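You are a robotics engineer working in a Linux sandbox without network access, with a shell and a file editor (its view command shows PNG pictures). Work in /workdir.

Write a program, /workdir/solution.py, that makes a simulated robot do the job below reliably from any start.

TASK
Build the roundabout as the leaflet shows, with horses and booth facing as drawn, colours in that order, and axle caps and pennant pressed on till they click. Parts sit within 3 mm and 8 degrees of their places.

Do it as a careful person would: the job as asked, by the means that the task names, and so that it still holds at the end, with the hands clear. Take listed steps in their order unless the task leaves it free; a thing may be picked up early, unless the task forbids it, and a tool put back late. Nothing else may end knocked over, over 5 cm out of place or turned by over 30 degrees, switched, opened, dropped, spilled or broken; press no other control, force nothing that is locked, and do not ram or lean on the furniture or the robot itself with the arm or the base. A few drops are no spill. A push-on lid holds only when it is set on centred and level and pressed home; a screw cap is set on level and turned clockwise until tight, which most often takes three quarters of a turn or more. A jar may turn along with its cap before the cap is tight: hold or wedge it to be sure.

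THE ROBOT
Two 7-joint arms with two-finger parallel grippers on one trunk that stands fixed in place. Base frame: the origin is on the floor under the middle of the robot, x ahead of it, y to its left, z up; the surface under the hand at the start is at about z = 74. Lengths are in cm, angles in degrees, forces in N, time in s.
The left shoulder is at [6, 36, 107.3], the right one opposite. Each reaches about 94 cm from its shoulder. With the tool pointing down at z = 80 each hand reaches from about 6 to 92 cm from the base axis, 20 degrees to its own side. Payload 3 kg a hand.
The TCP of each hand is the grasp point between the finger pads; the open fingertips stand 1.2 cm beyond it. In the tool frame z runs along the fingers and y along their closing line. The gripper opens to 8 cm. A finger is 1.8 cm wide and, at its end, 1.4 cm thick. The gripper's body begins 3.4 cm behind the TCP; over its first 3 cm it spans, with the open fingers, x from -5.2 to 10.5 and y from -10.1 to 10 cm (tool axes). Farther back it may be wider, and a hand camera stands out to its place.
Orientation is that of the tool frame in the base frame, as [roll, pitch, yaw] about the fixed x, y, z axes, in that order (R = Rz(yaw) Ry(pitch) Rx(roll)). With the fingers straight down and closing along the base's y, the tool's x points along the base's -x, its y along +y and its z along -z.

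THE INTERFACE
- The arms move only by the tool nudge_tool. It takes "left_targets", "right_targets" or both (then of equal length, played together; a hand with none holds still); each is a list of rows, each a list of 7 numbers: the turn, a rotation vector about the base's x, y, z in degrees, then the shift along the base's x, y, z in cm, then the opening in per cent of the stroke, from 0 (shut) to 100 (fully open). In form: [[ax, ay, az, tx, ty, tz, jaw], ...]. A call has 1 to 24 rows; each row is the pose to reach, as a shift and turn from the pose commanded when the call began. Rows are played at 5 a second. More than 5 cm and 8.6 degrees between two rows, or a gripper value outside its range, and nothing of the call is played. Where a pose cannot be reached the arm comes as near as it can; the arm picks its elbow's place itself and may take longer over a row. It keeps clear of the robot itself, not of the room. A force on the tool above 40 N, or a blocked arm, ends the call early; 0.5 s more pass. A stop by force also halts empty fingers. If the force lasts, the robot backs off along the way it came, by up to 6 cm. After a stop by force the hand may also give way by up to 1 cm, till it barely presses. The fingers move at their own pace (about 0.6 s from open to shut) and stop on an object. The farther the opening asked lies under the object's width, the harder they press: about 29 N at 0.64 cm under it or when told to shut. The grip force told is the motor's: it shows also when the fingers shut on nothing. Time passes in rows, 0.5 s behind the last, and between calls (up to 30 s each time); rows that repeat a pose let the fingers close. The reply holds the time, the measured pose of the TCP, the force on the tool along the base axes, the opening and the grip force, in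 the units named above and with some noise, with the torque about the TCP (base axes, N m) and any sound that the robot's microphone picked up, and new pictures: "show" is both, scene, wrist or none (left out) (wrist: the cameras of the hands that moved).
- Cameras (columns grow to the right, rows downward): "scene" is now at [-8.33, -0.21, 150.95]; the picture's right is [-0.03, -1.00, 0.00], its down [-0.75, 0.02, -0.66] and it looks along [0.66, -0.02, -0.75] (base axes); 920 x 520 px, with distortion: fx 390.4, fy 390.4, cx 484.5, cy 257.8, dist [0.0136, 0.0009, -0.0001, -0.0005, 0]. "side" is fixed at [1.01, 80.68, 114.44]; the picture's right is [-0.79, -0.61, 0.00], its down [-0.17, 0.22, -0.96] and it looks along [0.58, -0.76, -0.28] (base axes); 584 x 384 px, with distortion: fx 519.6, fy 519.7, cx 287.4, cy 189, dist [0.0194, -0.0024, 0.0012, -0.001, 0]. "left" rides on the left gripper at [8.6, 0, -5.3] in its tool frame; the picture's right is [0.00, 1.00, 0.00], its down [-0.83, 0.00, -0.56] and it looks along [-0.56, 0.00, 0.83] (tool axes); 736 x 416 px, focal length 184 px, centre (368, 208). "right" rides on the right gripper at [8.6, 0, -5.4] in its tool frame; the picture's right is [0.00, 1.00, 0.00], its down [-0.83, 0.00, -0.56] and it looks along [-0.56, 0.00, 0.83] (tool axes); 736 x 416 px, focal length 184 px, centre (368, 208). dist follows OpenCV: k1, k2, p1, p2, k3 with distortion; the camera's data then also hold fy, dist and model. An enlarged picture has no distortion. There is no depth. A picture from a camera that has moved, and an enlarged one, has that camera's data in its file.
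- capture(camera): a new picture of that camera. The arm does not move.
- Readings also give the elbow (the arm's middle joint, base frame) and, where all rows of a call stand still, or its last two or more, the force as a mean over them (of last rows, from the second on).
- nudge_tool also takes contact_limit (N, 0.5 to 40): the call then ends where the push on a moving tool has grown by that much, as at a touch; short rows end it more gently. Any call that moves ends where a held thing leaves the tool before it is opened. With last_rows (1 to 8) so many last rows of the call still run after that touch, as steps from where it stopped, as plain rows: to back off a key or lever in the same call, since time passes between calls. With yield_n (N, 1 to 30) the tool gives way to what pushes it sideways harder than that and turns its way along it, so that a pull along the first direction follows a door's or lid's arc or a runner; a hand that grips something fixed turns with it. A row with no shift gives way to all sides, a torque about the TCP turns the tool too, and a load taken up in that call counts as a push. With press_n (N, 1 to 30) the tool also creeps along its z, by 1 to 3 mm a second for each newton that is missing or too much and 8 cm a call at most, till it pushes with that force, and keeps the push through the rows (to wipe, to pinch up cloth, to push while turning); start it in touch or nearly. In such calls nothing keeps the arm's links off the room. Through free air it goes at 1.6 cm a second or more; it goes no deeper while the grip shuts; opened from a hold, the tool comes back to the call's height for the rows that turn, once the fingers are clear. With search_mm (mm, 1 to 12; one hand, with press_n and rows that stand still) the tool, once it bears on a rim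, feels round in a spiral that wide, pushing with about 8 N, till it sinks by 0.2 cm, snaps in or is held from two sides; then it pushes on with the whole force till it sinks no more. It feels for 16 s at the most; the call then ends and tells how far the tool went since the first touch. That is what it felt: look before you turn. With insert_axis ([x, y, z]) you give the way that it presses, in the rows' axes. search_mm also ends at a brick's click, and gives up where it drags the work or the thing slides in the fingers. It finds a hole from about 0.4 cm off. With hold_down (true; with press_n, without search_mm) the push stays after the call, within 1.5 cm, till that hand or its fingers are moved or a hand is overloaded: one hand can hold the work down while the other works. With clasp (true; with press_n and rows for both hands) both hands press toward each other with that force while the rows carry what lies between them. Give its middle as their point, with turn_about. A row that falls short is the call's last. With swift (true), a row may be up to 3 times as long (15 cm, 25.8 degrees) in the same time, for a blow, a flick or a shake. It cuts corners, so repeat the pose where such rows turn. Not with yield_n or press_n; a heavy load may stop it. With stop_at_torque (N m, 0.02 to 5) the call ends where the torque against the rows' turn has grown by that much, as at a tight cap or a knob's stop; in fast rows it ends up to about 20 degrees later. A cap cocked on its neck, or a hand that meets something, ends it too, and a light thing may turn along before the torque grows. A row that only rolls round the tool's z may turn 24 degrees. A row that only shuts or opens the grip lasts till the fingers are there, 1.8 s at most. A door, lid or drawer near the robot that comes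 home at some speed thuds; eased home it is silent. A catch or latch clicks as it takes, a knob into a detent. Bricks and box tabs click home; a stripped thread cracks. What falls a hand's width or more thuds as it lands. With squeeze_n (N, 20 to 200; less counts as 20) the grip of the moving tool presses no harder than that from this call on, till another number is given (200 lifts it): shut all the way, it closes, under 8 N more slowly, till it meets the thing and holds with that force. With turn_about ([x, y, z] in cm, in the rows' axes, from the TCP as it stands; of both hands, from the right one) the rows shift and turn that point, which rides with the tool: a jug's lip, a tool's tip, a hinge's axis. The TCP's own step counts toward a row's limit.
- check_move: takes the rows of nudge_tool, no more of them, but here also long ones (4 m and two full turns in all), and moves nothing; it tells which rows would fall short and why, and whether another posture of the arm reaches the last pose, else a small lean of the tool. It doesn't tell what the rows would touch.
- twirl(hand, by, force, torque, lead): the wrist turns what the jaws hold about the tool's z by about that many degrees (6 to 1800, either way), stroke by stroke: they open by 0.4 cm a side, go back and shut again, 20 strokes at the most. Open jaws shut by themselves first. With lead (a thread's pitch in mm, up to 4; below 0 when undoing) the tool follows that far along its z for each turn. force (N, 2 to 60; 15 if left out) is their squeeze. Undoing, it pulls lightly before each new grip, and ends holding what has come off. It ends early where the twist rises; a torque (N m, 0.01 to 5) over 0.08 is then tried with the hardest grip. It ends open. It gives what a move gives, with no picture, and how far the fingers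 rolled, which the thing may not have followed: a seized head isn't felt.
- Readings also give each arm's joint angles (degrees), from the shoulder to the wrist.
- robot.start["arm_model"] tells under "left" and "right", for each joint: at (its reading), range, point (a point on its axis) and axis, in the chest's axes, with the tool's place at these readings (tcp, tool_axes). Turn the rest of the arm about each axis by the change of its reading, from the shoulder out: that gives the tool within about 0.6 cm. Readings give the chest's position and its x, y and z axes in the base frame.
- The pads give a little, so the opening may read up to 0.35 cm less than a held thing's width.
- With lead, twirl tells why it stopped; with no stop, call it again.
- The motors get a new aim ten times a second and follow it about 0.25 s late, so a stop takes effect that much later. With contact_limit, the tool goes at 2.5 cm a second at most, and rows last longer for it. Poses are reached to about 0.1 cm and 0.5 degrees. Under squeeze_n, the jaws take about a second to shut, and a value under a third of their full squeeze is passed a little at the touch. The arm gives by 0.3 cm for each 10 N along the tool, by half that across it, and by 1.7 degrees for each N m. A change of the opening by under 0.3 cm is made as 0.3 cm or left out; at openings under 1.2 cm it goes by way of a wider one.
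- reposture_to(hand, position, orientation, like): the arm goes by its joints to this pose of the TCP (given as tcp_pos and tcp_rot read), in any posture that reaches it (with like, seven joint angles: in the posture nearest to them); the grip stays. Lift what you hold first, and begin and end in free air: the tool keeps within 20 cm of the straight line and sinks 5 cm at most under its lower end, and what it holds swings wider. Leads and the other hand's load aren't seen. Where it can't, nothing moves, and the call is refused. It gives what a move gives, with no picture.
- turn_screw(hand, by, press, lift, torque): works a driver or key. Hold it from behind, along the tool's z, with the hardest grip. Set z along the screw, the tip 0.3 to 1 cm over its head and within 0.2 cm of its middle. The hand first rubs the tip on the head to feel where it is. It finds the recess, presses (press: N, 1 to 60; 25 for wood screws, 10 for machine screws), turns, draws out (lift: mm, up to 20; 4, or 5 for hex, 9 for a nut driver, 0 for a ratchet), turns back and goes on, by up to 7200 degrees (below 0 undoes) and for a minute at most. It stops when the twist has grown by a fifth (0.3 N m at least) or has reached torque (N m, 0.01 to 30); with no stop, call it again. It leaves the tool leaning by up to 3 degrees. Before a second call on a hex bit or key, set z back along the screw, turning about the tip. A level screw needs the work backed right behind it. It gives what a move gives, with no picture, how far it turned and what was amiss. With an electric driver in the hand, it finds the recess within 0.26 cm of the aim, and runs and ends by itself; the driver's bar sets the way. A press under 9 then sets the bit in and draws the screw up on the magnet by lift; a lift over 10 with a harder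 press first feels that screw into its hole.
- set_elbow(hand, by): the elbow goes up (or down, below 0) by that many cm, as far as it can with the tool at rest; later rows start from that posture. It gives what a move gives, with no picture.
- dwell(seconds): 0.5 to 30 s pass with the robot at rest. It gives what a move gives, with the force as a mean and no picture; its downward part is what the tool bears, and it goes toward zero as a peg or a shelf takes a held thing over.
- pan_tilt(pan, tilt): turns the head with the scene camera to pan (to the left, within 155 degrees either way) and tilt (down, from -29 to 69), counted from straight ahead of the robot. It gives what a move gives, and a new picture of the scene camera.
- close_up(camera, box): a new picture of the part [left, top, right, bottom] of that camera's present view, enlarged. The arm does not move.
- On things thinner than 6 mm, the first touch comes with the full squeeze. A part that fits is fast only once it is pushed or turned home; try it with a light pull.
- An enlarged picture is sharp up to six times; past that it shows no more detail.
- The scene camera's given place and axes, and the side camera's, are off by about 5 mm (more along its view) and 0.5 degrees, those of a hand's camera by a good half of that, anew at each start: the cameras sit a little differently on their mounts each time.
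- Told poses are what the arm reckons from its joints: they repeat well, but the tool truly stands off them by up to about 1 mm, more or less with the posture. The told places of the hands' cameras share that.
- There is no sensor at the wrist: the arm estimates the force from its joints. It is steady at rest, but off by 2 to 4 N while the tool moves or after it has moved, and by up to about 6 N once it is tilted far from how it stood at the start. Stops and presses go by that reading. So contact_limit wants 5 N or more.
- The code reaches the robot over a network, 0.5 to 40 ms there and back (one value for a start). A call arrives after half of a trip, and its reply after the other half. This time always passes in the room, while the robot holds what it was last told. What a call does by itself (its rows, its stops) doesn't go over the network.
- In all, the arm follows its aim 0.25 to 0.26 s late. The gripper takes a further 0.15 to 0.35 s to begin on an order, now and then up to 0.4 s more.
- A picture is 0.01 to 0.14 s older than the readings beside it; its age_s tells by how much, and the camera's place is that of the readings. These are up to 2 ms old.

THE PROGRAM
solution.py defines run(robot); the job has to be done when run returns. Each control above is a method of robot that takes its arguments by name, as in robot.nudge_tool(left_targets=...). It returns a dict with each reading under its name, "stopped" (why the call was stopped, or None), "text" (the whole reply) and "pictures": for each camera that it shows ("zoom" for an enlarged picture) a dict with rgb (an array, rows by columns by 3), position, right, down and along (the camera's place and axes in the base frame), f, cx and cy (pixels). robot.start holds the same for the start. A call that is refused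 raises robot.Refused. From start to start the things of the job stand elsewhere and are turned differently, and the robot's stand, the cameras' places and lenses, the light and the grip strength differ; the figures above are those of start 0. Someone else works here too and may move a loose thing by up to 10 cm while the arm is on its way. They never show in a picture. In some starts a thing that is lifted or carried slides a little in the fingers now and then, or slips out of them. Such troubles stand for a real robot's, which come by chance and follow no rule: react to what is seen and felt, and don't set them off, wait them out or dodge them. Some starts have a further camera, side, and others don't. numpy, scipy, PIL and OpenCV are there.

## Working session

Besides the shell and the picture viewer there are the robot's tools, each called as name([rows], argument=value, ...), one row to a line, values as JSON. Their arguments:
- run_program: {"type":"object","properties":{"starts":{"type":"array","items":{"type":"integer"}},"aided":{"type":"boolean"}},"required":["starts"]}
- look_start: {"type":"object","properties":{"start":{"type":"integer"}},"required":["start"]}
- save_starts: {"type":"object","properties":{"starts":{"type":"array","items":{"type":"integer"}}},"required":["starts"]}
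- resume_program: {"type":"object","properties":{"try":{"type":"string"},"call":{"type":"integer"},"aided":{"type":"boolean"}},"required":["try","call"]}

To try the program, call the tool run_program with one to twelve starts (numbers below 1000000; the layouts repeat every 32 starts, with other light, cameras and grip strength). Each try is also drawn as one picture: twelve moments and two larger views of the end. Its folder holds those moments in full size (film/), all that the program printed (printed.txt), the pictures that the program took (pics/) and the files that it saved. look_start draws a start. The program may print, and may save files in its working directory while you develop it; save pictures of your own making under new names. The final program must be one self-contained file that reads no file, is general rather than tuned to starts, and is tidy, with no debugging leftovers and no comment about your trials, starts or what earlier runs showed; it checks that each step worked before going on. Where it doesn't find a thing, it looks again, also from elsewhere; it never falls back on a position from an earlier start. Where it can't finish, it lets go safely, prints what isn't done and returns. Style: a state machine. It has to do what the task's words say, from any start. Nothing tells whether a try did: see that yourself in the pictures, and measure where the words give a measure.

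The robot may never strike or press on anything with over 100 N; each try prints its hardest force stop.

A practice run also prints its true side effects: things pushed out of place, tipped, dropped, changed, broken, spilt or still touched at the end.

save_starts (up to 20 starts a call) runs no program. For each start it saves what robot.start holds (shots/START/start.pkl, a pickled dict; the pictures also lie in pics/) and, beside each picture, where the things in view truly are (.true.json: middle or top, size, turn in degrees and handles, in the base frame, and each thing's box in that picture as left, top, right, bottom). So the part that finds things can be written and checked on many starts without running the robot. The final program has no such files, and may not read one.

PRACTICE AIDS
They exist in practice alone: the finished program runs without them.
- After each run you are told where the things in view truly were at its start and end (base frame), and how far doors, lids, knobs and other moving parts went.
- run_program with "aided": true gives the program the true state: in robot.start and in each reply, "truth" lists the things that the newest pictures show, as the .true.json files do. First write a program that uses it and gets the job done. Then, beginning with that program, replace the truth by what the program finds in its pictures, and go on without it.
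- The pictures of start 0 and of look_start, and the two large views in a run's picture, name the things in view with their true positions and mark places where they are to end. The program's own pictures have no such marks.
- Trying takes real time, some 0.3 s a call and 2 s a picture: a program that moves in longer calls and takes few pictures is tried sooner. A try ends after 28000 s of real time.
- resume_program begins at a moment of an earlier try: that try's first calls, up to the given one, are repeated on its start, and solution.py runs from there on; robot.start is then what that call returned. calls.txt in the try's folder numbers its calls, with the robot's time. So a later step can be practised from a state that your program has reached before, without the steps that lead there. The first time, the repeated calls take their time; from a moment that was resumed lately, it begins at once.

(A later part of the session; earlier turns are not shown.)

```bash
cd /workdir/dev && cat src/h_plan.py
```

```text
# ---------------------------------------------------------------------------------------------
# The hand's shape, in the tool frame
# ---------------------------------------------------------------------------------------------

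PAD_HALF_WIDTH, FINGERTIP = 0.875, 1.2
SIDE = turn(Z, 90) @ FRONT
FINGER = Mesh(prism([(0, -0.55), (1.17, -2.3), (1.17, -3.65), (2.57, -3.65), (2.57, -2.3), (1.45, -0.3),
                     (1.45, FINGERTIP), (0, FINGERTIP)], -PAD_HALF_WIDTH, PAD_HALF_WIDTH, GREY, SIDE))
HAND = [Mesh(prism([(-3.16, -10.5), (3.16, -10.5), (3.16, -9.5), (1.72, -3.65), (-1.72, -3.65), (-3.16, -9.5)],
                   -10.2, 10.2, GREY, FRONT)),
        Mesh(prism(rectangle(1.65, 1.5, at=(-3.65, 0)), -8.1, -4.3, GREY)),
        Mesh(prism([(3.0, -9.4), (8.4, -7.4), (8.2, -6.6), (2.8, -8.6)], -0.4, 0.4, GREY, FRONT)),
        Mesh(prism(rectangle(1.3, 1.3), -1.3, 1.3, GREY, shift(9.3, 0, -6.4) @ turn(Y, -34)))]
WRIST = Mesh(prism(circle(4.6), -26.0, -10.0, GREY))


def finger_poses(opening):
    return [turn(Z, spin) @ shift(y=opening / 2) for spin in (0, 180)]


@functools.cache
def hand_points(opening, spacing=0.4):
    fingers = [carry(where, FINGER.points(spacing / 2)) for where in finger_poses(opening)]
    return np.concatenate([*fingers, *(mesh.points(spacing) for mesh in HAND), WRIST.points(2.5 * spacing)])


# ---------------------------------------------------------------------------------------------
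# Planning: which hand takes a part, how it holds it and where it lets go
# ---------------------------------------------------------------------------------------------

GAP = 0.35                      # between a part and each opened finger
LOWEST_LEAN, HIGHEST_LEAN = -46.0, 31.0
LEANS = (LOWEST_LEAN, -38.0, -29.0, -20.0, -10.0, 0.0, 10.0, 20.0, HIGHEST_LEAN, 37.0)
INSETS = (0.28, 0.4, 0.55, 0.75)    # how far inside the pads' lower edges a part is pinched
HOVER = 0.5                     # between a part and the tip of its pin while it is lined up
DETOUR_COST = 6.0


@dataclass
class Grips:
    """Ways to hold a part: the tool's pose in the part's frame, the pinch's width and skew, a cost."""
    tools: np.ndarray
    widths: np.ndarray
    skews: np.ndarray
    costs: np.ndarray

    @classmethod
    def of(cls, rows):
        tools, *others = zip(*rows) if rows else [()] * 4
        return cls(np.reshape(tools, (-1, 4, 4)), *map(np.array, others))

    def __getitem__(self, which):
        return Grips(self.tools[which], self.widths[which], self.skews[which], self.costs[which])

    def best(self, count, extra=0.0):
        """The cheapest ones, if any, after some further costs."""
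        costs = self.costs + extra
        order = np.argsort(costs)[:count]
        return replace(self, costs=costs)[order[np.isfinite(costs[order])]]


def span(width, skew):
    """The room that a part takes up between fingers that come down on it askew."""
    return width + np.abs(skew) / 18


def closings(thing, pinch):
    """The directions in which the fingers can close on a pinch."""
    axes = thing.pose[:3, :3]
    if pinch.closing is None and tilt(thing.pose) % 170 < 10:
        return [axes @ (*polar(1, angle), 0) for angle in range(0, 360, 15)]
    closing = unit(np.cross(axes[:, 2], Z)) if pinch.closing is None else axes @ pinch.closing
    return [closing, -closing]


def grips_of(thing):
    found = []
    for pinch in thing.kind.pinches:
        for closing in closings(thing, pinch):
            roll = np.degrees(np.arcsin(np.clip(closing[2], -1, 1)))
            if abs(roll) < 30:
                frame = (inverse(thing.pose) @ shift(*carry(thing.pose, pinch.point))
                         @ turn(Z, heading(closing) - 90) @ turn(X, roll))
                found += [(frame @ hold, pinch.width, pinch.skew, cost + pinch.cost + abs(roll) / 8)
                          for hold, cost in holds()]
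    return Grips.of(found)


@functools.cache
def holds():
    """The tool's poses about a pinched point, each with a cost."""
    return [(hand_pose((0, 0, 0), 0, lean)
             @ shift(-np.clip(0.016 * lean, inset - PAD_HALF_WIDTH, PAD_HALF_WIDTH - inset), 0, inset - FINGERTIP),
             ((lean + 12) / 40) ** 2 + 8 * (0.75 - inset) ** 2)
            for lean in LEANS for inset in INSETS]


def lean_of(tool):
    """How far a tool is leant about its closing line."""
    level = unit(np.cross(tool[:3, 1], Z))
    return np.degrees(np.arctan2(tool[:3, 2] @ level, -tool[2, 2]))


def set_down(thing, grip, stance):
    """The tool's pose that lays a part on the floor as near to a stance as the hand can lean, and
    the angle that is left for it to settle by. What is upside down is first laid on its side."""
    wanted = stance @ grip
    lean = np.clip(lean_of(wanted), LOWEST_LEAN, HIGHEST_LEAN)
    tool = hand_pose(wanted[:3, 3], hand_yaw(wanted), lean)
    low = carry(tool @ inverse(grip), thing.kind.mesh.vertices)[:, 2].min()
    halfway = 90 * (tilt(thing.pose) - tilt(stance) > 135)
    return shift(z=0.04 - low) @ tool, abs(abs(lean_of(wanted) - lean) - halfway)


@dataclass
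class Plan:
    arm: Arm
    thing: Thing
    seat: Seat
    grip: np.ndarray        # the tool's pose in the part's frame
    width: float
    skew: float
    frame: np.ndarray       # the pose of its seat, or None if it is only set down on the table
    stance: np.ndarray      # the part's pose when it is let go, in that frame or else the robot's
    cost: float

    @property
    def seated(self):
        return self.frame is not None

    @property
    def pick(self):
        return spun(self.thing.pose, self.skew, self.thing.middle) @ self.grip

    @property
    def place(self):
        return (self.frame if self.seated else np.eye(4)) @ self.stance @ self.grip

    @property
    def over(self):
        """The tool's pose in which the part is lined up before it is lowered."""
        if not self.seated:
            return raised(self.place, 1.5)
        rise = self.seat.entry + HOVER - self.seat.pose[2, 3] - self.stance[2, 3]
        return self.frame @ raised(self.stance, rise) @ self.grip


def strain(arm, tools, skyline):
    """A cost of each pose for an arm that keeps over a skyline; infinite where it can't be taken."""
    kinematics = arm.kinematics
    joints, miss = kinematics.solve(tools)
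    room = np.minimum(joints - kinematics.limits[:, 0], kinematics.limits[:, 1] - joints)
    room[:, 3] = np.minimum(room[:, 3], joints[:, 3] - STRAIGHT_ELBOW)
    clear = skyline.clears(kinematics.links(joints))
    across = np.maximum(-tools[:, 1, 3] * np.sign(kinematics.shoulder[1]), 0)
    costs = 3 * (np.maximum(1 - room / 30, 0) ** 2).sum(1) + (across / 25) ** 2
    return np.where((miss < 0.3) & (room.min(1) > 5) & clear, costs, np.inf)


class Planner:
    """Weighs the ways to move one part to a seat or, with no seat, out of the way."""

    def __init__(self, site, thing, seat):
        self.site, self.thing, self.seat = site, thing, seat
        loose = [other.item for other in site.loose if other is not thing]
        near = np.maximum(relief(loose, 0.4, 0.3), cv2.dilate(site.clutter, disc(0.6 / CELL)))
        self.tight = np.maximum.reduce([near, relief(site.assembly(), 0.2, 0.12),
                                        np.full(MAP_SHAPE, TABLE_HEIGHT + 0.12, np.float32)])
        self.roomy = cv2.dilate(self.tight, disc(0.4 / CELL))
        self.skyline = site.skyline(thing)

    def weigh(self, arms, tools, widths, fall=0.0, heights=None):
        """For each arm a cost of each pose of the opened hand, and how far each pose has to rise."""
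        shape = tools.shape[:-2]
        tools, widths = tools.reshape(-1, 4, 4), np.broadcast_to(widths, shape).ravel()
        keys = np.column_stack([(tools[:, :3].reshape(-1, 12) + 0.00123).round(2), widths])
        _, first, back = np.unique(keys, axis=0, return_index=True, return_inverse=True)
        tools, widths = tools[first], widths[first]
        rises, cramped = np.zeros((2, len(tools)))
        for width in set(widths):
            which, points = np.flatnonzero(widths == width), hand_points(width + 2 * GAP)
            rises[which] = np.maximum(overhang(self.tight if heights is None else heights, tools[which], points), 0)
            which = which[rises[which] <= fall]
            cramped[which] = overhang(self.roomy, tools[which], points) > rises[which] + 0.01
        clear = np.flatnonzero(rises <= fall)
        tools[:, 2, 3] += rises
        costs = {arm: np.full(len(tools), np.inf) for arm in arms}
        for arm in arms if len(clear) else ():
            costs[arm][clear] = strain(arm, tools[clear], self.skyline) + (2 * rises + cramped)[clear]
        return {arm: cost[back].reshape(shape) for arm, cost in costs.items()}, rises[back].reshape(shape)

    def picks(self, arms):
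        """For each arm the grips with which it can take the part where it lies."""
        thing, grips = self.thing, grips_of(self.thing)
        heights = np.maximum(self.tight, relief([thing.item], 0.12, 0.06))
        turned = {skew: spun(thing.pose, skew, thing.middle) for skew in set(grips.skews)}
        tools = np.reshape([turned[skew] for skew in grips.skews], (-1, 4, 4)) @ grips.tools
        costs, _ = self.weigh(arms, tools, span(grips.widths, grips.skews), heights=heights)
        return {arm: grips.best(2000, costs[arm]) for arm in arms}

    def to_seat(self, arm, grips):
        """The plans that bring the part straight to its seat."""
        seat, frame = self.seat, self.site.where(self.seat)
        stances = np.array([turn(Z, spin) for spin in range(0, 360, seat.kind.period or 15)])
        grips = grips[grips.tools[:, 2, 2] < -0.6]
        costs, rises = self.weigh([arm], frame @ stances @ grips.tools[:, None], grips.widths[:, None], seat.fall)
        return self.plans(arm, grips, frame, np.broadcast_to(stances, (*rises.shape, 4, 4)), rises, costs[arm])

    def settling(self, grips, stance):
        """The best of the grips by which the part can be set down in a stance."""
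        angles = np.array([set_down(self.thing, grip, stance)[1] for grip in grips.tools])
        return grips.best(16, np.where(angles > self.thing.kind.stands, np.inf, angles / 8))

    def to_table(self, arm, grips, stance, onward):
        """The plans that set the part down on a free spot, given the costs onward from each."""
        grips = self.settling(grips, stance)
        if not len(grips.costs) or not len(self.spots):
            return []
        tools = self.spots @ np.array([set_down(self.thing, grip, stance)[0] for grip in grips.tools])[:, None]
        costs, rises = self.weigh([arm], tools, grips.widths[:, None], fall=0.9)
        stances = tools @ np.linalg.inv(grips.tools)[:, None]
        return self.plans(arm, grips, None, stances, rises, costs[arm] + DETOUR_COST + onward)

    def plans(self, arm, grips, frame, stances, rises, costs):
        costs = costs + grips.costs[:, None]
        best = [np.unravel_index(index, costs.shape) for index in np.argsort(costs, axis=None)[:400]]
        return [Plan(arm, self.thing, self.seat, grips.tools[at[0]], grips.widths[at[0]], grips.skews[at[0]],
                     frame, raised(stances[at], rises[at]), costs[at]) for at in best if np.isfinite(costs[at])]

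    def spots(self):
        """Upright poses on free spots of the table that both arms reach."""
        free = (self.site.clutter > 0) & (self.tight < TABLE_HEIGHT + 0.2)
        room = cv2.distanceTransform(free.astype(np.uint8), cv2.DIST_L2, 5) * CELL - self.thing.kind.mesh.radius
        grid = np.array(list(itertools.product(np.arange(38.0, 66), np.arange(-30.0, 30))))
        room = np.minimum(room[cells(grid)], 7.0)
        chosen = {np.argmax(room - 0.15 * length(grid - ideal)) for ideal in ((48, -14), (48, 0), (48, 14))}
        return np.array([shift(*grid[index], TABLE_HEIGHT) @ turn(Z, spin)
                         for index in sorted(chosen) if room[index] > 2.0 for spin in range(0, 360, 30)])

    def onward(self, stance, useful):
        """From each free spot, the least cost of taking the part by one of each arm's useful grips."""
        best = np.full(len(self.spots), np.inf)
        for arm, grips in useful.items():
            if len(grips.costs) and len(self.spots):
                costs, _ = self.weigh([arm], self.spots[:, None] @ stance @ grips.tools, grips.widths)
                best = np.minimum(best, (costs[arm] + grips.costs).min(1))
        return best

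    def options(self, picks=None):
        """The plans for the grips of each arm, the best first: to the seat, or else onto a free
        spot and upright, or else onto a free spot as the part lies."""
        kind, upright = self.thing.kind, np.eye(4)
        picks = picks or self.picks(self.site.arms)

        def tabled(stance, useful):
            onward = self.onward(stance, useful) if self.seat else 0.0
            return [plan for arm, grips in picks.items() for plan in self.to_table(arm, grips, stance, onward)]

        plans = [plan for arm, grips in picks.items() if self.seat for plan in self.to_seat(arm, grips)]
        if min((plan.cost for plan in plans), default=np.inf) > DETOUR_COST + 2:
            grips = grips_of(Thing(kind, upright))
            grips = grips[grips.skews == 0]
            seating = {arm: self.to_seat(arm, grips)[:40] for arm in self.site.arms if self.seat}
            plans += tabled(upright, {arm: Grips.of([(plan.grip, plan.width, 0, plan.cost) for plan in found])
                                      for arm, found in seating.items()})
        if not plans and tilt(self.thing.pose) > 10:
            lying = shift(*-self.thing.middle[:2], 0) @ self.thing.pose
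            lying = shift(z=-carry(lying, kind.mesh.vertices)[:, 2].min()) @ lying
            plans = tabled(lying, dict.fromkeys(self.site.arms, self.settling(grips_of(self.thing), upright)))
        return sorted(plans, key=lambda plan: plan.cost)


class Site:
    """What is known to be on the table."""

    def __init__(self, arms, base, clutter):
        self.arms, self.base, self.clutter = arms, base, clutter
        self.loose, self.fitted = [], {}

    def where(self, seat):
        if seat.on_deck:
            return self.fitted[DECK_SEAT].pose @ inverse(DECK_SEAT.pose) @ seat.pose
        return self.base @ seat.pose

    def assembly(self):
        return [(BASE, self.base)] + [thing.item for thing in self.fitted.values()]

    def items(self, but=None):
        """The meshes and poses of all that is known, but for one thing."""
        return [(BASE, self.base)] + [thing.item for thing in (*self.fitted.values(), *self.loose) if thing is not but]

    def skyline(self, but=None):
        return Skyline(np.maximum(relief(self.items(but), 0, 0), self.clutter))

    def move_base(self, base):
        for thing in self.fitted.values():
            thing.pose = base @ inverse(self.base) @ thing.pose
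        self.base = base

    def move_deck(self, deck):
        motion = deck @ inverse(self.fitted[DECK_SEAT].pose)
        for seat, thing in self.fitted.items():
            if seat.on_deck or seat is DECK_SEAT:
                thing.pose = motion @ thing.pose
```

```bash
cd /workdir/dev && cat src/j_job.py
```

```text
# ---------------------------------------------------------------------------------------------
# The job
# ---------------------------------------------------------------------------------------------

class State(Enum):
    SURVEY = auto()
    CALIBRATE = auto()
    REHEARSE = auto()
    CHOOSE = auto()
    SEARCH = auto()
    APPROACH = auto()
    GRASP = auto()
    CARRY = auto()
    FIND_MODEL = auto()
    LOWER = auto()
    PRESS = auto()
    RELEASE = auto()
    CHECK = auto()
    RECOVER = auto()
    INSPECT = auto()
    RETREAT = auto()
    DONE = auto()


TOUCH = 5.0             # N
HEADROOM = 2.0          # that a travelling hand keeps over the heights
LONGEST_HOP = 130.0     # degrees that a joint turns in one swing
DITHER = [(0, 0), (0, 0), (0.12, 0), (-0.12, 0), (0, 0.1), (0, -0.1)]   # along and across the camera's view


def flight(arm, goal, lowest, skyline, points):
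    """The lowest clear way to a pose: where to rise to, and the poses and postures to swing through."""
    kinematics = arm.kinematics
    postures = np.array([arm.joints, kinematics.solve([goal])[0][0]])
    for level in np.arange(lowest, max(lowest, 118) + 1, 2.0):
        start, end = (raised(tool, max(level - tool[2, 3], 0)) for tool in (arm.aim, goal))
        postures, misses = kinematics.solve([start, end], postures, rounds=6)
        path = np.linspace(*postures, 40)
        if (misses.max() < 0.3 and skyline.clears(kinematics.links(path)).all()
                and overhang(skyline.hand, kinematics.forward(path)[0], points).max() < -HEADROOM):
            hops = np.linspace(*postures, int(np.abs(postures[1] - postures[0]).max() / LONGEST_HOP) + 2)[1:]
            return start, list(zip([*kinematics.forward(hops)[0][:-1], end], hops))
    return None, []


def twist(thing, place):
    """By how much a thing is turned from the nearest of the ways in which it looks right in its place."""
    period = thing.kind.period
    return wrapped(heading((inverse(place) @ thing.pose)[:, 0]), period) if period else 0.0


def sits(thing, place):
    """Whether a thing is well within the tolerance of its place."""
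    return length((thing.pose - place)[:3, 3]) < 0.25 and abs(twist(thing, place)) < 7


def on_table(where):
    """The level pose of the base that is nearest to a pose."""
    return shift(*where[:2, 3], TABLE_HEIGHT + PLATE_HEIGHT) @ turn(Z, heading(where[:, 0]))


class Job:
    """The state machine: each state is a method that returns the next state."""

    def __init__(self, robot):
        self.robot = robot
        self.arms = [Arm(robot, side) for side in ("left", "right")]
        self.site = self.head = self.head_fix = self.explained = None
        self.seat = self.plan = self.held = self.origin = self.last_seen = None
        self.errands, self.barred = [], []
        self.tries = collections.Counter()
        self.given_up = False

    def run(self):
        state = State.SURVEY
        while state is not State.DONE:
            try:
                state = getattr(self, state.name.lower())()
            except Slipped:
                state = State.RECOVER
            except self.robot.Refused as refusal:
                state = State.DONE if self.exhausted("refusal", 2) else self.give_up(refusal)
        undone = [seat.kind.name for seat in SEATS if not self.site or seat not in self.site.fitted]
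        print("Not fitted: " + ", ".join(undone) if undone else "The roundabout is built.")

    def give_up(self, reason):
        print("Giving up:", reason)
        self.given_up = True
        return self.replan(None) if self.held else State.RETREAT

    def exhausted(self, what, limit):
        """Counts a try at something for the present seat; tells whether there were too many."""
        self.tries[what, self.seat] += 1
        return self.tries[what, self.seat] > limit

    # Moving

    def body(self, arm):
        """Points on a hand and on what it holds, in the tool frame."""
        points = hand_points(round(max(arm.jaw, arm.opening), 1), 1.0)
        if self.held and arm is self.plan.arm:
            points = np.concatenate([points, carry(inverse(self.plan.grip), self.held.kind.mesh.points(0.6))])
        return points

    def hovering(self, arm, tool, least=0.0):
        """The pose raised until the hand is over all that stands near."""
        return raised(tool, max(overhang(self.site.skyline(self.held).hand, [tool], self.body(arm))[0], least))

    def fly(self, arm, goal):
        """Takes a hand up, over all that is in the way, and down to a pose."""
        skyline, points = self.site.skyline(self.held), self.body(arm)
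        for lowest in (min(arm.aim[2, 3], goal[2, 3]), 106):
            start, hops = flight(arm, goal, lowest, skyline, points)
            if hops and arm.move(start, rest=0) and all(arm.swing(*hop) for hop in hops):
                return distance(arm.aim, goal) < 0.05 or arm.move(goal, stride=2.5)
        return False

    def travel(self, arm, goal):
        """Parks the other hand and brings this one to a pose, if need be by way of open space."""
        self.park([other for other in self.arms if other is not arm and goal is not arm.park])
        hub = (48, arm.park[1, 3] / 2, 100)
        return self.fly(arm, goal) or all(
            self.fly(arm, stop) for stop in (pose(arm.aim[:3, :3], hub), pose(goal[:3, :3], hub), goal))

    def park(self, arms):
        for arm in arms:
            if distance(arm.tool, arm.park) > 1:
                self.travel(arm, arm.park)

    def visit(self, point, yaws):
        """Brings a hand over a point, its camera looking toward one of the yaws; gives its arm."""
        skyline, choices = self.site.skyline(), []
        for arm in self.arms:
            tools = np.array([self.hovering(arm, hand_pose(point, yaw, lean)) for yaw in yaws for lean in (0, -25, 25)])
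            costs = (strain(arm, tools, skyline) + (tools[:, 2, 3] - point[2]) / 4 + 3 * (1 + tools[:, 2, 2])
                     + distance(arm.tool, tools[0]) / 40)
            choices += [(cost, arm, tool) for cost, tool in zip(costs, tools) if np.isfinite(cost)]
        choices.sort(key=lambda choice: choice[0])
        return next((arm for _, arm, tool in choices[:3] if self.travel(arm, tool)), None)

    # Looking

    def head_view(self):
        self.park(self.arms)
        view = scene_view(self.robot)
        view.camera = view.camera @ self.head_fix
        return view

    def look_at(self, arm, thing, margin):
        """An enlarged view of a thing, in which the fingers and all other things can hide it."""
        view = arm.look(carry(thing.pose, thing.kind.mesh.vertices), margin)
        return view.behind(self.site.items(thing) + arm.fingers)

    def sight(self, arm, thing):
        """Measures where a loose thing lies, or forgets it if it is not there; tells which."""
        seen = relocate(thing, self.look_at(arm, thing, 1.5), 1.0)
        if seen.score < LIKELY:
            self.forget(thing)
        else:
            thing.pose, thing.faced = seen.pose, seen.faced
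        return thing in self.site.loose

    def forget(self, thing):
        self.site.loose.remove(thing)
        self.last_seen = thing.middle

    def missing(self):
        """The kinds of the parts that are neither fitted nor known to lie somewhere."""
        wanted = collections.Counter(seat.kind for seat in SEATS if seat not in self.site.fitted)
        return list((wanted - collections.Counter(thing.kind for thing in self.site.loose)).elements())

    def find_parts(self, view):
        """Adds the missing parts that a view shows to what is known; they are then no longer clutter."""
        things = detect(view, self.missing(), self.site.items())
        self.site.loose += things
        self.explained |= cv2.dilate(silhouette(self.head, [thing.item for thing in things]), disc(8)) > 0
        self.site.clutter = clutter(self.head, self.explained)

    def measure_grip(self):
        """Measures how the part sits in the fingers; tells whether it has slid."""
        plan, thing = self.plan, self.held
        arm, before = plan.arm, plan.grip
        thing.pose = arm.tool @ inverse(plan.grip)
        if arm.opening < 0.4 * min(pinch.width for pinch in thing.kind.pinches):
            raise Slipped
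        seen = refit(thing, self.look_at(arm, thing, 1.0))
        if seen.score > LIKELY:
            thing.pose, plan.grip = seen.pose, inverse(seen.pose) @ arm.tool
        return distance(before, plan.grip) > 0.25

    def measure_seat(self):
        """Finds the deck, or else the base with what is on its mast, and so the plan's seat;
        tells whether they are there."""
        plan, site = self.plan, self.site
        arm, seat, frame = plan.arm, plan.seat, site.where(plan.seat)
        if seat.on_deck:
            group, spread = [site.fitted[DECK_SEAT]], (0.1, 0.1, 0.07, 1.0, 1.0, 3.0)
        else:
            group = [thing for other, thing in site.fitted.items() if other.on_mast]
            spread = (0.15, 0.15, 0.07, 0.2, 0.2, 0.7)
        items = [(BASE, site.base)] * (not seat.on_deck) + [thing.item for thing in group]
        screens = [thing.item for thing in (*site.fitted.values(), *site.loose) if thing not in group] + arm.fingers
        origin = items[0][1]
        view = arm.look([frame[:3, 3], plan.thing.middle, origin[:3, 3]], 5.5)
        step, score = track(items, screens, view, spread)
        if score < 0.3:
            return False
        plan.frame = nudged(origin, step) @ inverse(origin) @ frame
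        if seat.on_deck:
            site.move_deck(nudged(origin, step))
        else:
            site.move_base(on_table(nudged(origin, step)))
        return True

    # Choosing

    def adopt(self, plans):
        """Takes the best of the plans whose poses have not been found out of reach."""
        def allowed(plan):
            return not any(arm is plan.arm and min(distance(tool, plan.pick), distance(tool, plan.place)) < 2.5
                           for arm, tool in self.barred)

        plan = next(filter(allowed, sorted(plans, key=lambda plan: plan.cost)), None)
        self.plan = plan or self.plan
        return bool(plan)

    def replan(self, seat):
        """Finds a new way to a seat or a free spot for the held part; else it goes back where it lay."""
        plan = self.plan
        picks = {plan.arm: Grips.of([(plan.grip, plan.width, 0.0, 0.0)])}
        if not self.adopt(Planner(self.site, plan.thing, seat).options(picks)):
            self.plan = replace(plan, frame=None, stance=self.origin @ inverse(plan.grip))
        return State.CARRY

    def blockers(self, thing, seat):
        """One or two neighbours without which a hand could take a thing."""
        site = copy.copy(self.site)
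        near = sorted((other for other in site.loose if other is not thing),
                      key=lambda other: length(other.middle - thing.middle) - other.kind.mesh.radius)[:4]
        for group in [*itertools.combinations(near, 1), *itertools.combinations(near, 2)]:
            site.loose = [other for other in self.site.loose if other not in group]
            if Planner(site, thing, seat).options():
                return list(group)
        return []

    # States

    def survey(self):
        """Finds the base with the head camera."""
        if self.exhausted("survey", 4):
            return self.give_up("the cameras don't find the base")
        for arm in self.arms:
            arm.move(raised(arm.tool, max(108 - arm.tool[2, 3], 0)), rest=0)
            arm.move(arm.park)
        self.head = scene_view(self.robot)
        base, score = find_base(self.head)
        if score < 0.5:
            return State.SURVEY
        self.explained = cv2.dilate(silhouette(self.head, [(BASE, base)]), disc(8)) > 0
        self.head_fix = inverse(base) @ self.head.camera
        self.site = Site(self.arms, on_table(base), clutter(self.head, self.explained))
        return State.CALIBRATE

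    def calibrate(self):
        """Finds how the three cameras sit from their views of the base, then finds the parts."""
        site, bases = self.site, []
        middle, plate = carry(site.base, BASE.middle * (1, 1, 0)), carry(site.base, BASE.vertices * (1, 1, 0))
        for arm in self.arms:
            views, bearing = [], arm.kinematics.bearing(middle)
            over = middle + (*polar(-8, bearing), 17 + self.tries["survey", None])
            for yaw, lean in ((-75, 0), (0, 18), (75, 0), (0, -18)):
                self.travel(arm, hand_pose(over, bearing + yaw, lean))
                views.append(arm.look(plate, 0.5))
            arm.table_hue = np.median([view.commonest_hue([(BASE, site.base)]) for view in views], axis=0)
            for view in views:
                view.table_hue = arm.table_hue
            found = calibrate(views, site.base)
            if not found:
                self.park(self.arms)
                return State.SURVEY
            arm.mount = arm.mount @ nudged(np.eye(4), found[0])
            bases.append(found[1])
        site.base = on_table(np.mean(bases, axis=0))
        for arm, base in zip(self.arms, bases):
            arm.offset = shift(*(site.base - base)[:3, 3])
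            arm.tool, arm.aim = arm.offset @ arm.tool, arm.offset @ arm.aim
        told = self.head.camera
        step = align([(BASE, self.head, lambda step: inverse(nudged(told, step)) @ site.base)], [0.5] * 6,
                     (3, 2, 2), difference(told, site.base @ self.head_fix))
        self.head.camera = nudged(told, step)
        self.head_fix = inverse(told) @ self.head.camera
        self.find_parts(self.head)
        return State.REHEARSE

    def rehearse(self):
        """Finds the parts that the growing model would shut in, to move them out beforehand."""
        future = copy.copy(self.site)
        future.loose, future.fitted = list(future.loose), dict(future.fitted)
        for seat in SEATS:
            things = [thing for thing in future.loose if thing.kind is seat.kind]
            if things:
                plans = [plan for thing in things for plan in Planner(future, thing, seat).options()[:1]]
                future.loose.remove(min(plans, key=lambda plan: plan.cost).thing if plans else things[0])
                self.errands += [] if plans else things[:1]
            future.fitted[seat] = Thing(seat.kind, future.where(seat))
        return State.CHOOSE

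    def choose(self):
        """Picks the next part to move and a plan for it."""
        self.errands = [thing for thing in self.errands if thing in self.site.loose]
        self.seat = next((seat for seat in SEATS if seat not in self.site.fitted), None)
        if self.given_up or not self.seat:
            return State.RETREAT if self.given_up else State.INSPECT
        if self.exhausted("choose", 40):
            return self.give_up(f"the {self.seat.kind.name} would not go on")
        seat = None if self.errands else self.seat
        things = self.errands[:1] or [thing for thing in self.site.loose if thing.kind is seat.kind]
        if not things:
            return State.SEARCH
        if self.adopt([plan for thing in things for plan in Planner(self.site, thing, seat).options()]):
            return State.APPROACH
        blockers = [] if self.exhausted("clear the way", 5) else self.blockers(things[0], seat)
        if blockers or self.errands:
            self.errands = blockers + self.errands if blockers else self.errands[1:]
        elif self.barred:
            self.barred = []
        elif self.exhausted("second look", 3):
            return self.give_up(f"no hand can take the {self.seat.kind.name}")
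        else:
            arm = self.visit(things[0].middle, np.array([0, 120, 240]) + 40 * self.tries["second look", seat])
            if not arm or not self.sight(arm, things[0]):
                return State.SEARCH
        return State.CHOOSE

    def search(self):
        """Looks for the missing parts: with the head, and in between with a hand from close by,
        where a part was last seen and round the model."""
        if self.exhausted("search", 18):
            return self.give_up(f"the {self.seat.kind.name} is nowhere to be seen")
        count = self.tries["search", self.seat]
        if count % 6 == 1:
            view = self.head_view()
            bare = bare_table(view)
            self.site.loose = [thing for thing in self.site.loose if thing.kind is COLLAR
                               or bare[silhouette(view, [thing.item]) > 0].sum() <= 0.6 * silhouette(view, [thing.item]).sum()]
        else:
            centre = self.site.base[:3, 3] if self.last_seen is None or count % 2 else self.last_seen
            yaw = 137.5 * count
            point = np.array([*centre[:2] + polar(1.5 * count // 2, yaw + 180), TABLE_HEIGHT])
            arm = self.visit(point + (0, 0, 16), (yaw - 40, yaw, yaw + 40))
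            if not arm:
                return State.SEARCH
            arm.grip(STROKE)
            view = arm.look([point], 10.0)
        self.find_parts(view)
        return State.CHOOSE

    def approach(self):
        """Hovers over the part and measures where it lies."""
        plan = self.plan
        arm, thing = plan.arm, plan.thing
        arm.jaw = min(plan.width + 3.5, STROKE)
        if not self.travel(arm, self.hovering(arm, plan.pick, 2.0)) or not arm.reaches(plan.pick):
            self.barred.append((arm, plan.pick))
            return State.CHOOSE
        if not self.sight(arm, thing):
            return State.SEARCH
        if not thing.faced:
            thing.faced = True
            other = self.visit(thing.middle, hand_yaw(plan.pick) + np.array([-90, 90]))
            return State.CHOOSE if not other or self.sight(other, thing) else State.SEARCH
        plans = Planner(self.site, thing, plan.seat).options()
        for other in plans:
            other.cost -= 2.0 * (other.arm is arm and distance(other.pick, plan.pick) < 1.2)
        if not self.adopt(plans):
            return State.CHOOSE
        if self.plan.arm is arm and distance(self.plan.pick, plan.pick) < 1.5:
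            return State.GRASP
        return State.CHOOSE if self.exhausted("approach", 10) else State.APPROACH

    def grasp(self):
        """Goes down round the part, shuts the fingers and lifts it."""
        plan = self.plan
        arm, thing, pick = plan.arm, plan.thing, plan.pick
        above, wide = raised(pick, arm.tool[2, 3] - pick[2, 3]), span(plan.width, plan.skew) + 2 * GAP
        arm.move(above, jaw=wide, rest=4)
        arm.move(pick, stride=0.5, contact_limit=TOUCH)
        if arm.tool[2, 3] - pick[2, 3] < 0.2:
            if arm.stopped:
                arm.move(raised(arm.tool, 0.08))
            arm.grip(0)
        if arm.jaw or not -0.45 < arm.opening - plan.width < 0.25:
            arm.grip(wide)
            arm.move(above)
            self.barred += [(arm, pick)] * self.exhausted("grasp", 1)
            return State.CHOOSE
        gripped = inverse(plan.grip)
        gripped[(0, 2), 3] = (inverse(arm.tool) @ pick @ gripped)[(0, 2), 3]
        self.held, self.origin, plan.grip = thing, arm.tool, inverse(gripped)
        arm.move(above, stride=1.5)
        return State.CARRY

    def carry(self):
        """Brings the part over its place and lines it up."""
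        plan = self.plan
        arm = plan.arm
        if self.exhausted("carry", 60):
            return State.RELEASE if self.given_up else self.give_up(f"the {plan.thing.kind.name} can't be put down")
        if self.measure_grip():
            return self.replan(plan.seat)
        over = plan.over
        if distance(arm.tool, over) > 1 and not (self.travel(arm, over) and arm.reaches(plan.place)):
            self.barred.append((arm, plan.place))
            return self.replan(plan.seat)
        for _ in range(3):
            if self.measure_grip():
                return self.replan(plan.seat)
            if plan.seated and not self.measure_seat():
                return State.FIND_MODEL
            over, before = plan.over, arm.tool
            arm.move(over, rest=2)
            if distance(before, over) < 0.15:
                break
        return State.LOWER

    def find_model(self):
        """The model is not where it was: finds it again with the head."""
        if self.exhausted("find model", 3):
            return self.give_up("the model is not in sight")
        base, score = find_base(self.head_view().behind(self.site.assembly()[1:]))
        if score > 0.4:
            self.site.move_base(on_table(base))
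        return self.replan(self.plan.seat)

    def miss(self):
        """The part did not go on its pin: it is lined up anew, or set down to be taken afresh."""
        self.tries["thread", self.plan.seat] += 1
        return State.CARRY if self.tries["thread", self.plan.seat] % len(DITHER) else self.replan(None)

    def lower(self):
        """Lowers the part until it is in its place or meets something."""
        plan = self.plan
        arm, seat, above = plan.arm, plan.seat, plan.arm.aim
        drop = above[2, 3] - plan.place[2, 3]
        if not plan.seated:
            arm.move(raised(above, -drop), stride=0.25, contact_limit=TOUCH)
            return State.RELEASE
        threaded = min(drop, HOVER + 0.8)
        aside = turn(Z, hand_yaw(above))[:2, :2] @ DITHER[self.tries["thread", seat] % len(DITHER)]
        if aside.any():
            arm.move(shift(*aside) @ above)
        arm.clicked = False
        arm.move(shift(*aside, -threaded) @ above, stride=0.15, contact_limit=TOUCH)
        if above[2, 3] - arm.tool[2, 3] < min(threaded - 0.25, HOVER + 0.35):
            arm.move(above)
            return self.miss()
        if seat.pressed:
            return State.PRESS
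        for _ in range(3):
            if arm.tool[2, 3] - plan.place[2, 3] > 0.1:
                arm.move(raised(arm.aim, plan.place[2, 3] - arm.aim[2, 3]), stride=0.45, contact_limit=TOUCH + 1)
            if arm.tool[2, 3] - (plan.frame @ plan.grip)[2, 3] < seat.fall:
                break
        return State.RELEASE

    def press(self):
        """Pushes a cap or the pennant on till it clicks."""
        arm = self.plan.arm
        for force in (16, 24, 30):
            if not arm.clicked:
                arm.move(arm.aim, rest=12, press_n=force, insert_axis=[0, 0, -1])
        if arm.clicked:
            return State.RELEASE
        arm.move(self.plan.over, stride=0.5)
        return self.miss()

    def release(self):
        """Lets go and rises."""
        plan = self.plan
        arm = plan.arm
        if arm.stopped:
            arm.move(raised(arm.tool, 0.05))
        self.held.pose = arm.tool @ inverse(plan.grip)
        self.held = None
        arm.grip(plan.width + 2 * GAP)
        arm.move(self.hovering(arm, arm.aim, 2.0), stride=1.0)
        arm.grip(min(plan.width + 3.5, STROKE))
        return State.CHECK

    def check(self):
        """Sees where the part has come to rest."""
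        plan, site = self.plan, self.site
        thing = plan.thing
        self.errands = [other for other in self.errands if other is not thing]
        if plan.seated:
            thing.pose = shift(*thing.pose[:2, 3], plan.frame[2, 3]) @ turn(Z, heading(thing.pose[:, 0]))
        elif tilt(thing.pose) < thing.kind.stands + 5:
            thing.pose = shift(*thing.pose[:2, 3], TABLE_HEIGHT) @ turn(Z, heading(thing.pose[:, 0]))
        if (self.sight(plan.arm, thing) and plan.seated and sits(thing, plan.frame)
                and (plan.arm.clicked or not plan.seat.pressed)):
            site.loose.remove(thing)
            thing.pose = site.where(plan.seat) @ turn(Z, twist(thing, plan.frame))
            site.fitted[plan.seat] = thing
            self.barred = []
        return State.CHOOSE

    def recover(self):
        """The part has left the fingers: it may have fallen into its place, else it has to be found."""
        plan, thing = self.plan, self.held
        if not thing:
            return State.CHOOSE
        print(f"The {thing.kind.name} slipped out of the fingers.")
        if distance(raised(plan.arm.tool, plan.place[2, 3] - plan.arm.tool[2, 3]), plan.place) < 0.5:
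            return State.RELEASE
        thing.pose, self.held = plan.arm.tool @ inverse(plan.grip), None
        self.forget(thing)
        return State.SEARCH

    def inspect(self):
        """Looks the finished model over."""
        return State.RETREAT

    def retreat(self):
        """Parks both hands."""
        if self.site:
            self.park(self.arms)
        return State.DONE


def run(robot):
    Job(robot).run()
```

```bash
cd /workdir/dev && cat src/d_scene.py src/e_find.py
```

```text
def scene_view(robot):
    """The table as the head sees it, put together from enlarged pictures."""
    wide = robot.pan_tilt(pan=0, tilt=45)["pictures"]["scene"]
    camera, zoom = told_camera(wide), 3.6
    whole = View(wide, camera)
    corners = whole.project([(x, y, TABLE_HEIGHT) for x in (24, 104) for y in (-62, 54)])
    low, high = np.maximum(corners.min(0), 0), np.minimum(corners.max(0), whole.size)
    centre = (whole.centre - low) * zoom
    size = ((high - low) * zoom).astype(int)
    rgb, tile = np.zeros((size[1], size[0], 3), np.uint8), whole.size / zoom
    counts = np.ceil((high - low + 8) / (tile - 8)).astype(int)
    for corner in itertools.product(*map(np.linspace, low - 4, high + 4 - tile, counts)):
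        corner = np.clip(corner, 0, whole.size - tile)
        box = [int(round(edge)) for edge in (*corner, *(corner + tile))]
        piece = View(robot.close_up(camera="scene", box=box)["pictures"]["zoom"], camera)
        ratio = whole.focal * zoom / piece.focal
        warp = np.column_stack([ratio * np.eye(2), centre - ratio * piece.centre])
        cv2.warpAffine(piece.rgb, warp, tuple(size), rgb, cv2.INTER_CUBIC, cv2.BORDER_TRANSPARENT)
    view = View(dict(rgb=rgb, f=whole.focal * zoom, cx=centre[0] + 0.5, cy=centre[1] + 0.5), camera)
    view.table_hue = view.commonest_hue()
    return view


# ---------------------------------------------------------------------------------------------
# Finding parts
# ---------------------------------------------------------------------------------------------

SEARCH_SCALE = 13.0     # pixels to the centimetre at which a search is made
SURE, LIKELY, CLEAR_LEAD = 0.75, 0.55, 0.04
UPRIGHT_SPREAD = (0.3, 0.3, 0.03, 0.0, 0.0, 8.0)
LYING_SPREAD = (0.3, 0.3, 0.05, 4.0, 4.0, 8.0)


@dataclass(eq=False)
class Thing:
    kind: Kind
    pose: np.ndarray
    score: float = 1.0
    faced: bool = False     # whether a close view has told its front from its back

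    @property
    def middle(self):
        return carry(self.pose, self.kind.mesh.middle)

    @property
    def item(self):
        return self.kind.mesh, self.pose


def likeness(mesh, where, view):
    """How well the picture bears out a mesh at a pose, from 0 to 1."""
    small = view.reduced(24.0 / view.scale(carry(where, mesh.middle)))
    return 0.65 * support(mesh, where, small, 3.0) + 0.35 * colour_match(mesh, where, small)


def settle(kind, guesses, view, reach):
    """The part that fits the picture best within a reach (cm) of one of the guessed poses."""
    small = view.reduced(SEARCH_SCALE / view.scale(carry(guesses[0], kind.mesh.middle)))
    found = sorted((search(kind.mesh, guess, small, reach) for guess in guesses), key=lambda hit: -hit[0])
    things = []
    for score, where in found[:3]:
        if score > 0.85 * found[0][0]:
            spread = np.array(UPRIGHT_SPREAD if tilt(where) < 5 else LYING_SPREAD)
            where = refine(kind.mesh, where, [small], spread, 0.25, 3.0)
            if small is not view:
                where = refine(kind.mesh, where, [view], spread * (1, 1, 0.3, 1, 1, 1), 0.06)
            things.append(Thing(kind, where, likeness(kind.mesh, where, view)))
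    return max(things, key=lambda thing: thing.score, default=Thing(kind, guesses[0], 0.0))


def resting(kind, rest, spot, level):
    """The poses that look different for a part in one of its rests, with its middle over a spot."""
    period = kind.period if tilt(rest) % 179 < 5 else 360
    rest = shift(*spot[:2] - carry(rest, kind.mesh.middle)[:2], level) @ rest
    return [spun(rest, spin, spot) for spin in np.arange(0, period or 1, 20 if kind.mesh.radius < 3 else period / 8)]


def relocate(thing, view, reach):
    """The thing as a closer view shows it, within a reach (cm) of where it was believed to be.
    Where it fits poorly as it was believed to lie, its other rests are tried."""
    kind = thing.kind

    def best(*angles):
        return settle(kind, [spun(thing.pose, angle, thing.middle) for angle in angles], view, reach)

    if kind.period != 360 and tilt(thing.pose) < 20:
        seen = replace(best(0), faced=True)
    else:
        kept, flipped = best(0, -20, 20), best(180, 160, 200)
        lead = kept.score - flipped.score
        seen = replace(flipped if lead < -CLEAR_LEAD else kept, faced=thing.faced or abs(lead) > CLEAR_LEAD)
    if seen.score > SURE:
        return seen
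    level = carry(thing.pose, kind.mesh.vertices)[:, 2].min()
    other = settle(kind, [guess for rest in kind.rests for guess in resting(kind, rest, thing.middle, level)],
                   view, reach + 0.7)
    return other if other.score > max(seen.score + 2 * CLEAR_LEAD, LIKELY + 0.1) else seen


def refit(thing, view):
    """A held thing as a view shows it. The fingers centre it, but it can slide between them."""
    mesh, back = thing.kind.mesh, inverse(view.tool)
    local = copy.copy(view)
    local.camera = back @ view.camera

    def best(motions, spread, error):
        poses = [view.tool @ refine(mesh, motion @ back @ thing.pose, [local], spread, error) for motion in motions]
        return max((replace(thing, pose=where, score=likeness(mesh, where, view)) for where in poses),
                   key=lambda fit: fit.score)

    firm = best([shift(y=aside) for aside in (0, -0.06, 0.06)], (0.025, 0.05, 0.025, 0.5, 0.5, 0.7), 0.08)
    moved = length(firm.middle - thing.middle) > 0.1
    if firm.score > SURE and not moved:
        return firm
    slides = [shift(*back[:3, :3] @ (0, 0, -sink)) @ turn(Y, swing)
              for sink in (0, 0.3, 0.7) for swing in (0, -10, 10, -22, 22)]
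    slid = best(slides, (0.15, 0.05, 0.15, 1.0, 6.0, 1.5), 0.25)
    return slid if slid.score > firm.score + (0 if moved else 0.06) else firm


def track(items, screens, view, spread):
    """The small motion of the first of some items, which move as one, that fits them to a view,
    and how well the clearest of them then fits."""
    origin, back = items[0][1], inverse(view.camera)
    tracks = [(item[0], view.behind([other for other in items + screens if other is not item]),
               lambda step, local=inverse(origin) @ item[1]: back @ nudged(origin, step) @ local) for item in items]
    reaches = np.geomspace(np.clip(0.35 * view.scale(origin[:3, 3]), 4, 40), 2, 6)
    step = align(tracks, spread, reaches, spacing=8.0)
    return step, max(support(mesh, view.camera @ place(step), own) for mesh, own, place in tracks)


def blobs(view, colour, ignored=False):
    """The middles and sizes (pixels) of the patches of a colour; of grey, the dark spots."""
    if colour == GREY:
        light = view.shades[..., 1]
        mask = (cv2.morphologyEx(light, cv2.MORPH_BLACKHAT, np.ones((15, 15))) > 0.25)
        mask &= view.colours[GREY] > 0.4
    else:
        mask = view.colours[colour] > 0.5
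        mask = cv2.morphologyEx(mask.astype(np.uint8), cv2.MORPH_CLOSE, np.ones((3, 3)))
    _, _, stats, middles = cv2.connectedComponentsWithStats(np.uint8(mask > ignored))
    return [(middle, area) for middle, area in zip(middles[1:], stats[1:, cv2.CC_STAT_AREA]) if area >= 8]


def silhouette(view, items, colour=None):
    """The pixels that meshes at their poses cover, or those to which they give a colour."""
    mask, back = np.zeros(view.rgb.shape[:2], np.uint8), inverse(view.camera)
    for mesh, where in sorted(items, key=lambda item: item[1][2, 3]):
        a, b, c = local = carry(back @ where, mesh.triangles).transpose(1, 0, 2)
        shown = (local[..., 2] > 0.5).all(0) & ((np.cross(b - a, c - a) * a).sum(1) < 0)
        for corners, own in zip(view.pixels(local).transpose(1, 0, 2)[shown], mesh.colours[shown]):
            cv2.fillConvexPoly(mask, np.round(corners).astype(np.int32), int(colour in (None, own)))
    return mask


def guesses_at(kind, rests, view, pixel, area, floor):
    """The poses on a floor of heights that would give such a patch of the part's colour."""
    guesses, levels = [], TABLE_HEIGHT + np.arange(0, MAST_HEIGHT, 0.1)
    for rest in rests:
        spots = view.on_level(pixel, levels[:, None] + carry(rest, kind.mesh.middle)[2])
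        for spot in spots[np.abs(floor[cells(spots)] - levels) <= 0.05]:
            if kind.patch_size[0] <= np.sqrt(area) / view.scale(spot) <= kind.patch_size[1]:
                guesses += resting(kind, rest, spot, floor[cells(spot)])
    return guesses


def detect(view, wanted, known):
    """The parts of the wanted kinds (a list, with repeats) that a view shows besides the known items.

    The patches of each colour are tried, where many parts are wanted at first only for standing
    ones. What is left of them is tried again, and last for parts that lie on the known items."""
    sure, tried, done = [], [], set()
    free = cv2.erode(np.uint8(bare_table(view)), disc(1)) | silhouette(view, known)
    table = np.full(MAP_SHAPE, TABLE_HEIGHT)
    tops = np.maximum(cv2.morphologyEx(relief(known, 0.15, 0), cv2.MORPH_OPEN, disc(0.8 / CELL)), table)
    for lying, floor in ((False, table), (False, table), (True, table), (True, tops)):
        for kind in dict.fromkeys(wanted):
            if wanted.count(kind) == sum(thing.kind is kind for thing in sure):
                continue
            rests = kind.rests if lying or kind is PENNANT or len(wanted) < 5 else kind.rests[:1]
            taken = silhouette(view, known, kind.colour if floor is tops else None)
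            taken = cv2.dilate(taken | silhouette(view, [thing.item for thing in sure]), disc(1 + (floor is tops)))
            for pixel, area in blobs(view, kind.colour, taken):
                guesses = guesses_at(kind, rests, view, pixel, area, floor)
                trial = (kind, len(guesses), *pixel)
                if guesses and trial not in done and stands_free(kind, guesses[0], view, free):
                    done.add(trial)
                    thing = settle(kind, guesses, view, 0.7 + 0.25 * kind.mesh.radius)
                    tried += [thing] * bool(view.shows(view.project(carry(thing.pose, kind.mesh.vertices))).all())
        sure = [thing for thing in best_of(tried, wanted) if thing.score > SURE]
    return best_of(tried, wanted)


def stands_free(kind, where, view, free):
    """Whether there is some free ground around a part, unlike one on a leaflet or another kit."""
    ring = [(x, y, where[2, 3]) for x, y in circle(kind.mesh.radius + 1.0, where[:2, 3], 36)]
    return sample(free, view.project([ring])).mean() > 0.3


def best_of(things, wanted):
    """The likeliest things that don't stand in each other's place, no more than are wanted."""
    chosen = []
    for thing in sorted(things, key=lambda thing: -thing.score):
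        room = wanted.count(thing.kind) > sum(other.kind is thing.kind for other in chosen)
        if thing.score > LIKELY and room and not any(overlap(thing, other) for other in chosen):
            chosen.append(thing)
    return chosen


def overlap(one, other):
    radii = sorted(thing.kind.mesh.radius for thing in (one, other))
    return length((one.middle - other.middle)[:2]) < 0.7 * radii[1]


def find_base(view):
    """The base's pose from the largest purple patch in a picture, and how well it fits."""
    patches = blobs(view, PURPLE)
    if not patches:
        return None, 0.0
    level = TABLE_HEIGHT + PLATE_HEIGHT
    middle = view.on_level(max(patches, key=lambda patch: patch[1])[0], level)
    guesses = [shift(*middle) @ turn(Z, yaw) @ shift(*-BASE.middle[:2]) for yaw in range(0, 360, 5)]
    small = view.reduced(0.6 * SEARCH_SCALE / view.scale(middle))
    where = max((search(BASE, guess, small, 1.5) for guess in guesses), key=lambda hit: hit[0])[1]
    return fit_base([where, where @ shift(*BASE.middle[:2]) @ turn(Z, 180) @ shift(*-BASE.middle[:2])], view, 1.0)


def fit_base(guesses, view, reach):
    """The base's pose in the frame that the view's camera is believed in, and how well it fits.

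    A fit can catch on the wrong row of the plate's holes, so the rows next to it are tried too."""
    small = view.reduced(SEARCH_SCALE / view.scale(guesses[0][:3, 3]))

    def best(starts):
        poses = [refine(BASE, where, [small], (0.3, 0.3, 0.4, 0.7, 0.7, 2.0), 0.3) for where in starts]
        poses = [refine(BASE, where, [view], (0.3, 0.3, 0.3, 0.5, 0.5, 1.0), 0.1) for where in poses]
        return max(((where, support(BASE, where, view)) for where in poses), key=lambda fit: fit[1])

    hits = [sorted((search(BASE, raised(guess, rise), small, reach) for rise in np.linspace(-1.2, 1.2, 7)),
                   key=lambda hit: -hit[0]) for guess in guesses]
    where, score = best([where for some in hits for _, where in some[:2]])
    if score > 0.85:
        return where, score
    return best([where @ shift(HOLE_PITCH * x, HOLE_PITCH * y) for x in (-1, 0, 1) for y in (-1, 0, 1)])


def calibrate(views, base):
    """From a hand camera's pictures of the base: the step that corrects the camera's mount, and
    the base's pose as that arm reckons it. The arm may also be off a little in each picture."""
    fits = [fit_base([base], view, 2.5) for view in views]
    views, seen = ([entry for entry, (_, score) in zip(entries, fits) if score > SURE]
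                   for entries in (views, [where for where, _ in fits]))
    if len(views) < 3:
        return None
    spread = np.concatenate([[0.4] * 3, [0.5] * 3, (1, 1, 0.1, 0.05, 0.05, 2), [0.02] * 3 * len(views)])

    def placer(index):
        return lambda values: inverse(shift(*values[12 + 3 * index:][:3]) @ views[index].camera
                                      @ nudged(np.eye(4), values[:6])) @ nudged(base, values[6:12])

    def misses(values):
        return np.concatenate([values / spread] + [
            difference(placer(index)(values), inverse(view.camera) @ where) / np.repeat((0.005, 0.05), 3)
            for index, (view, where) in enumerate(zip(views, seen))])

    values = least_squares(misses, np.zeros(len(spread))).x
    values = align([(BASE, view, placer(index)) for index, view in enumerate(views)], spread, (3, 2, 2), values)
    return values[:6], nudged(base, values[6:12])
```

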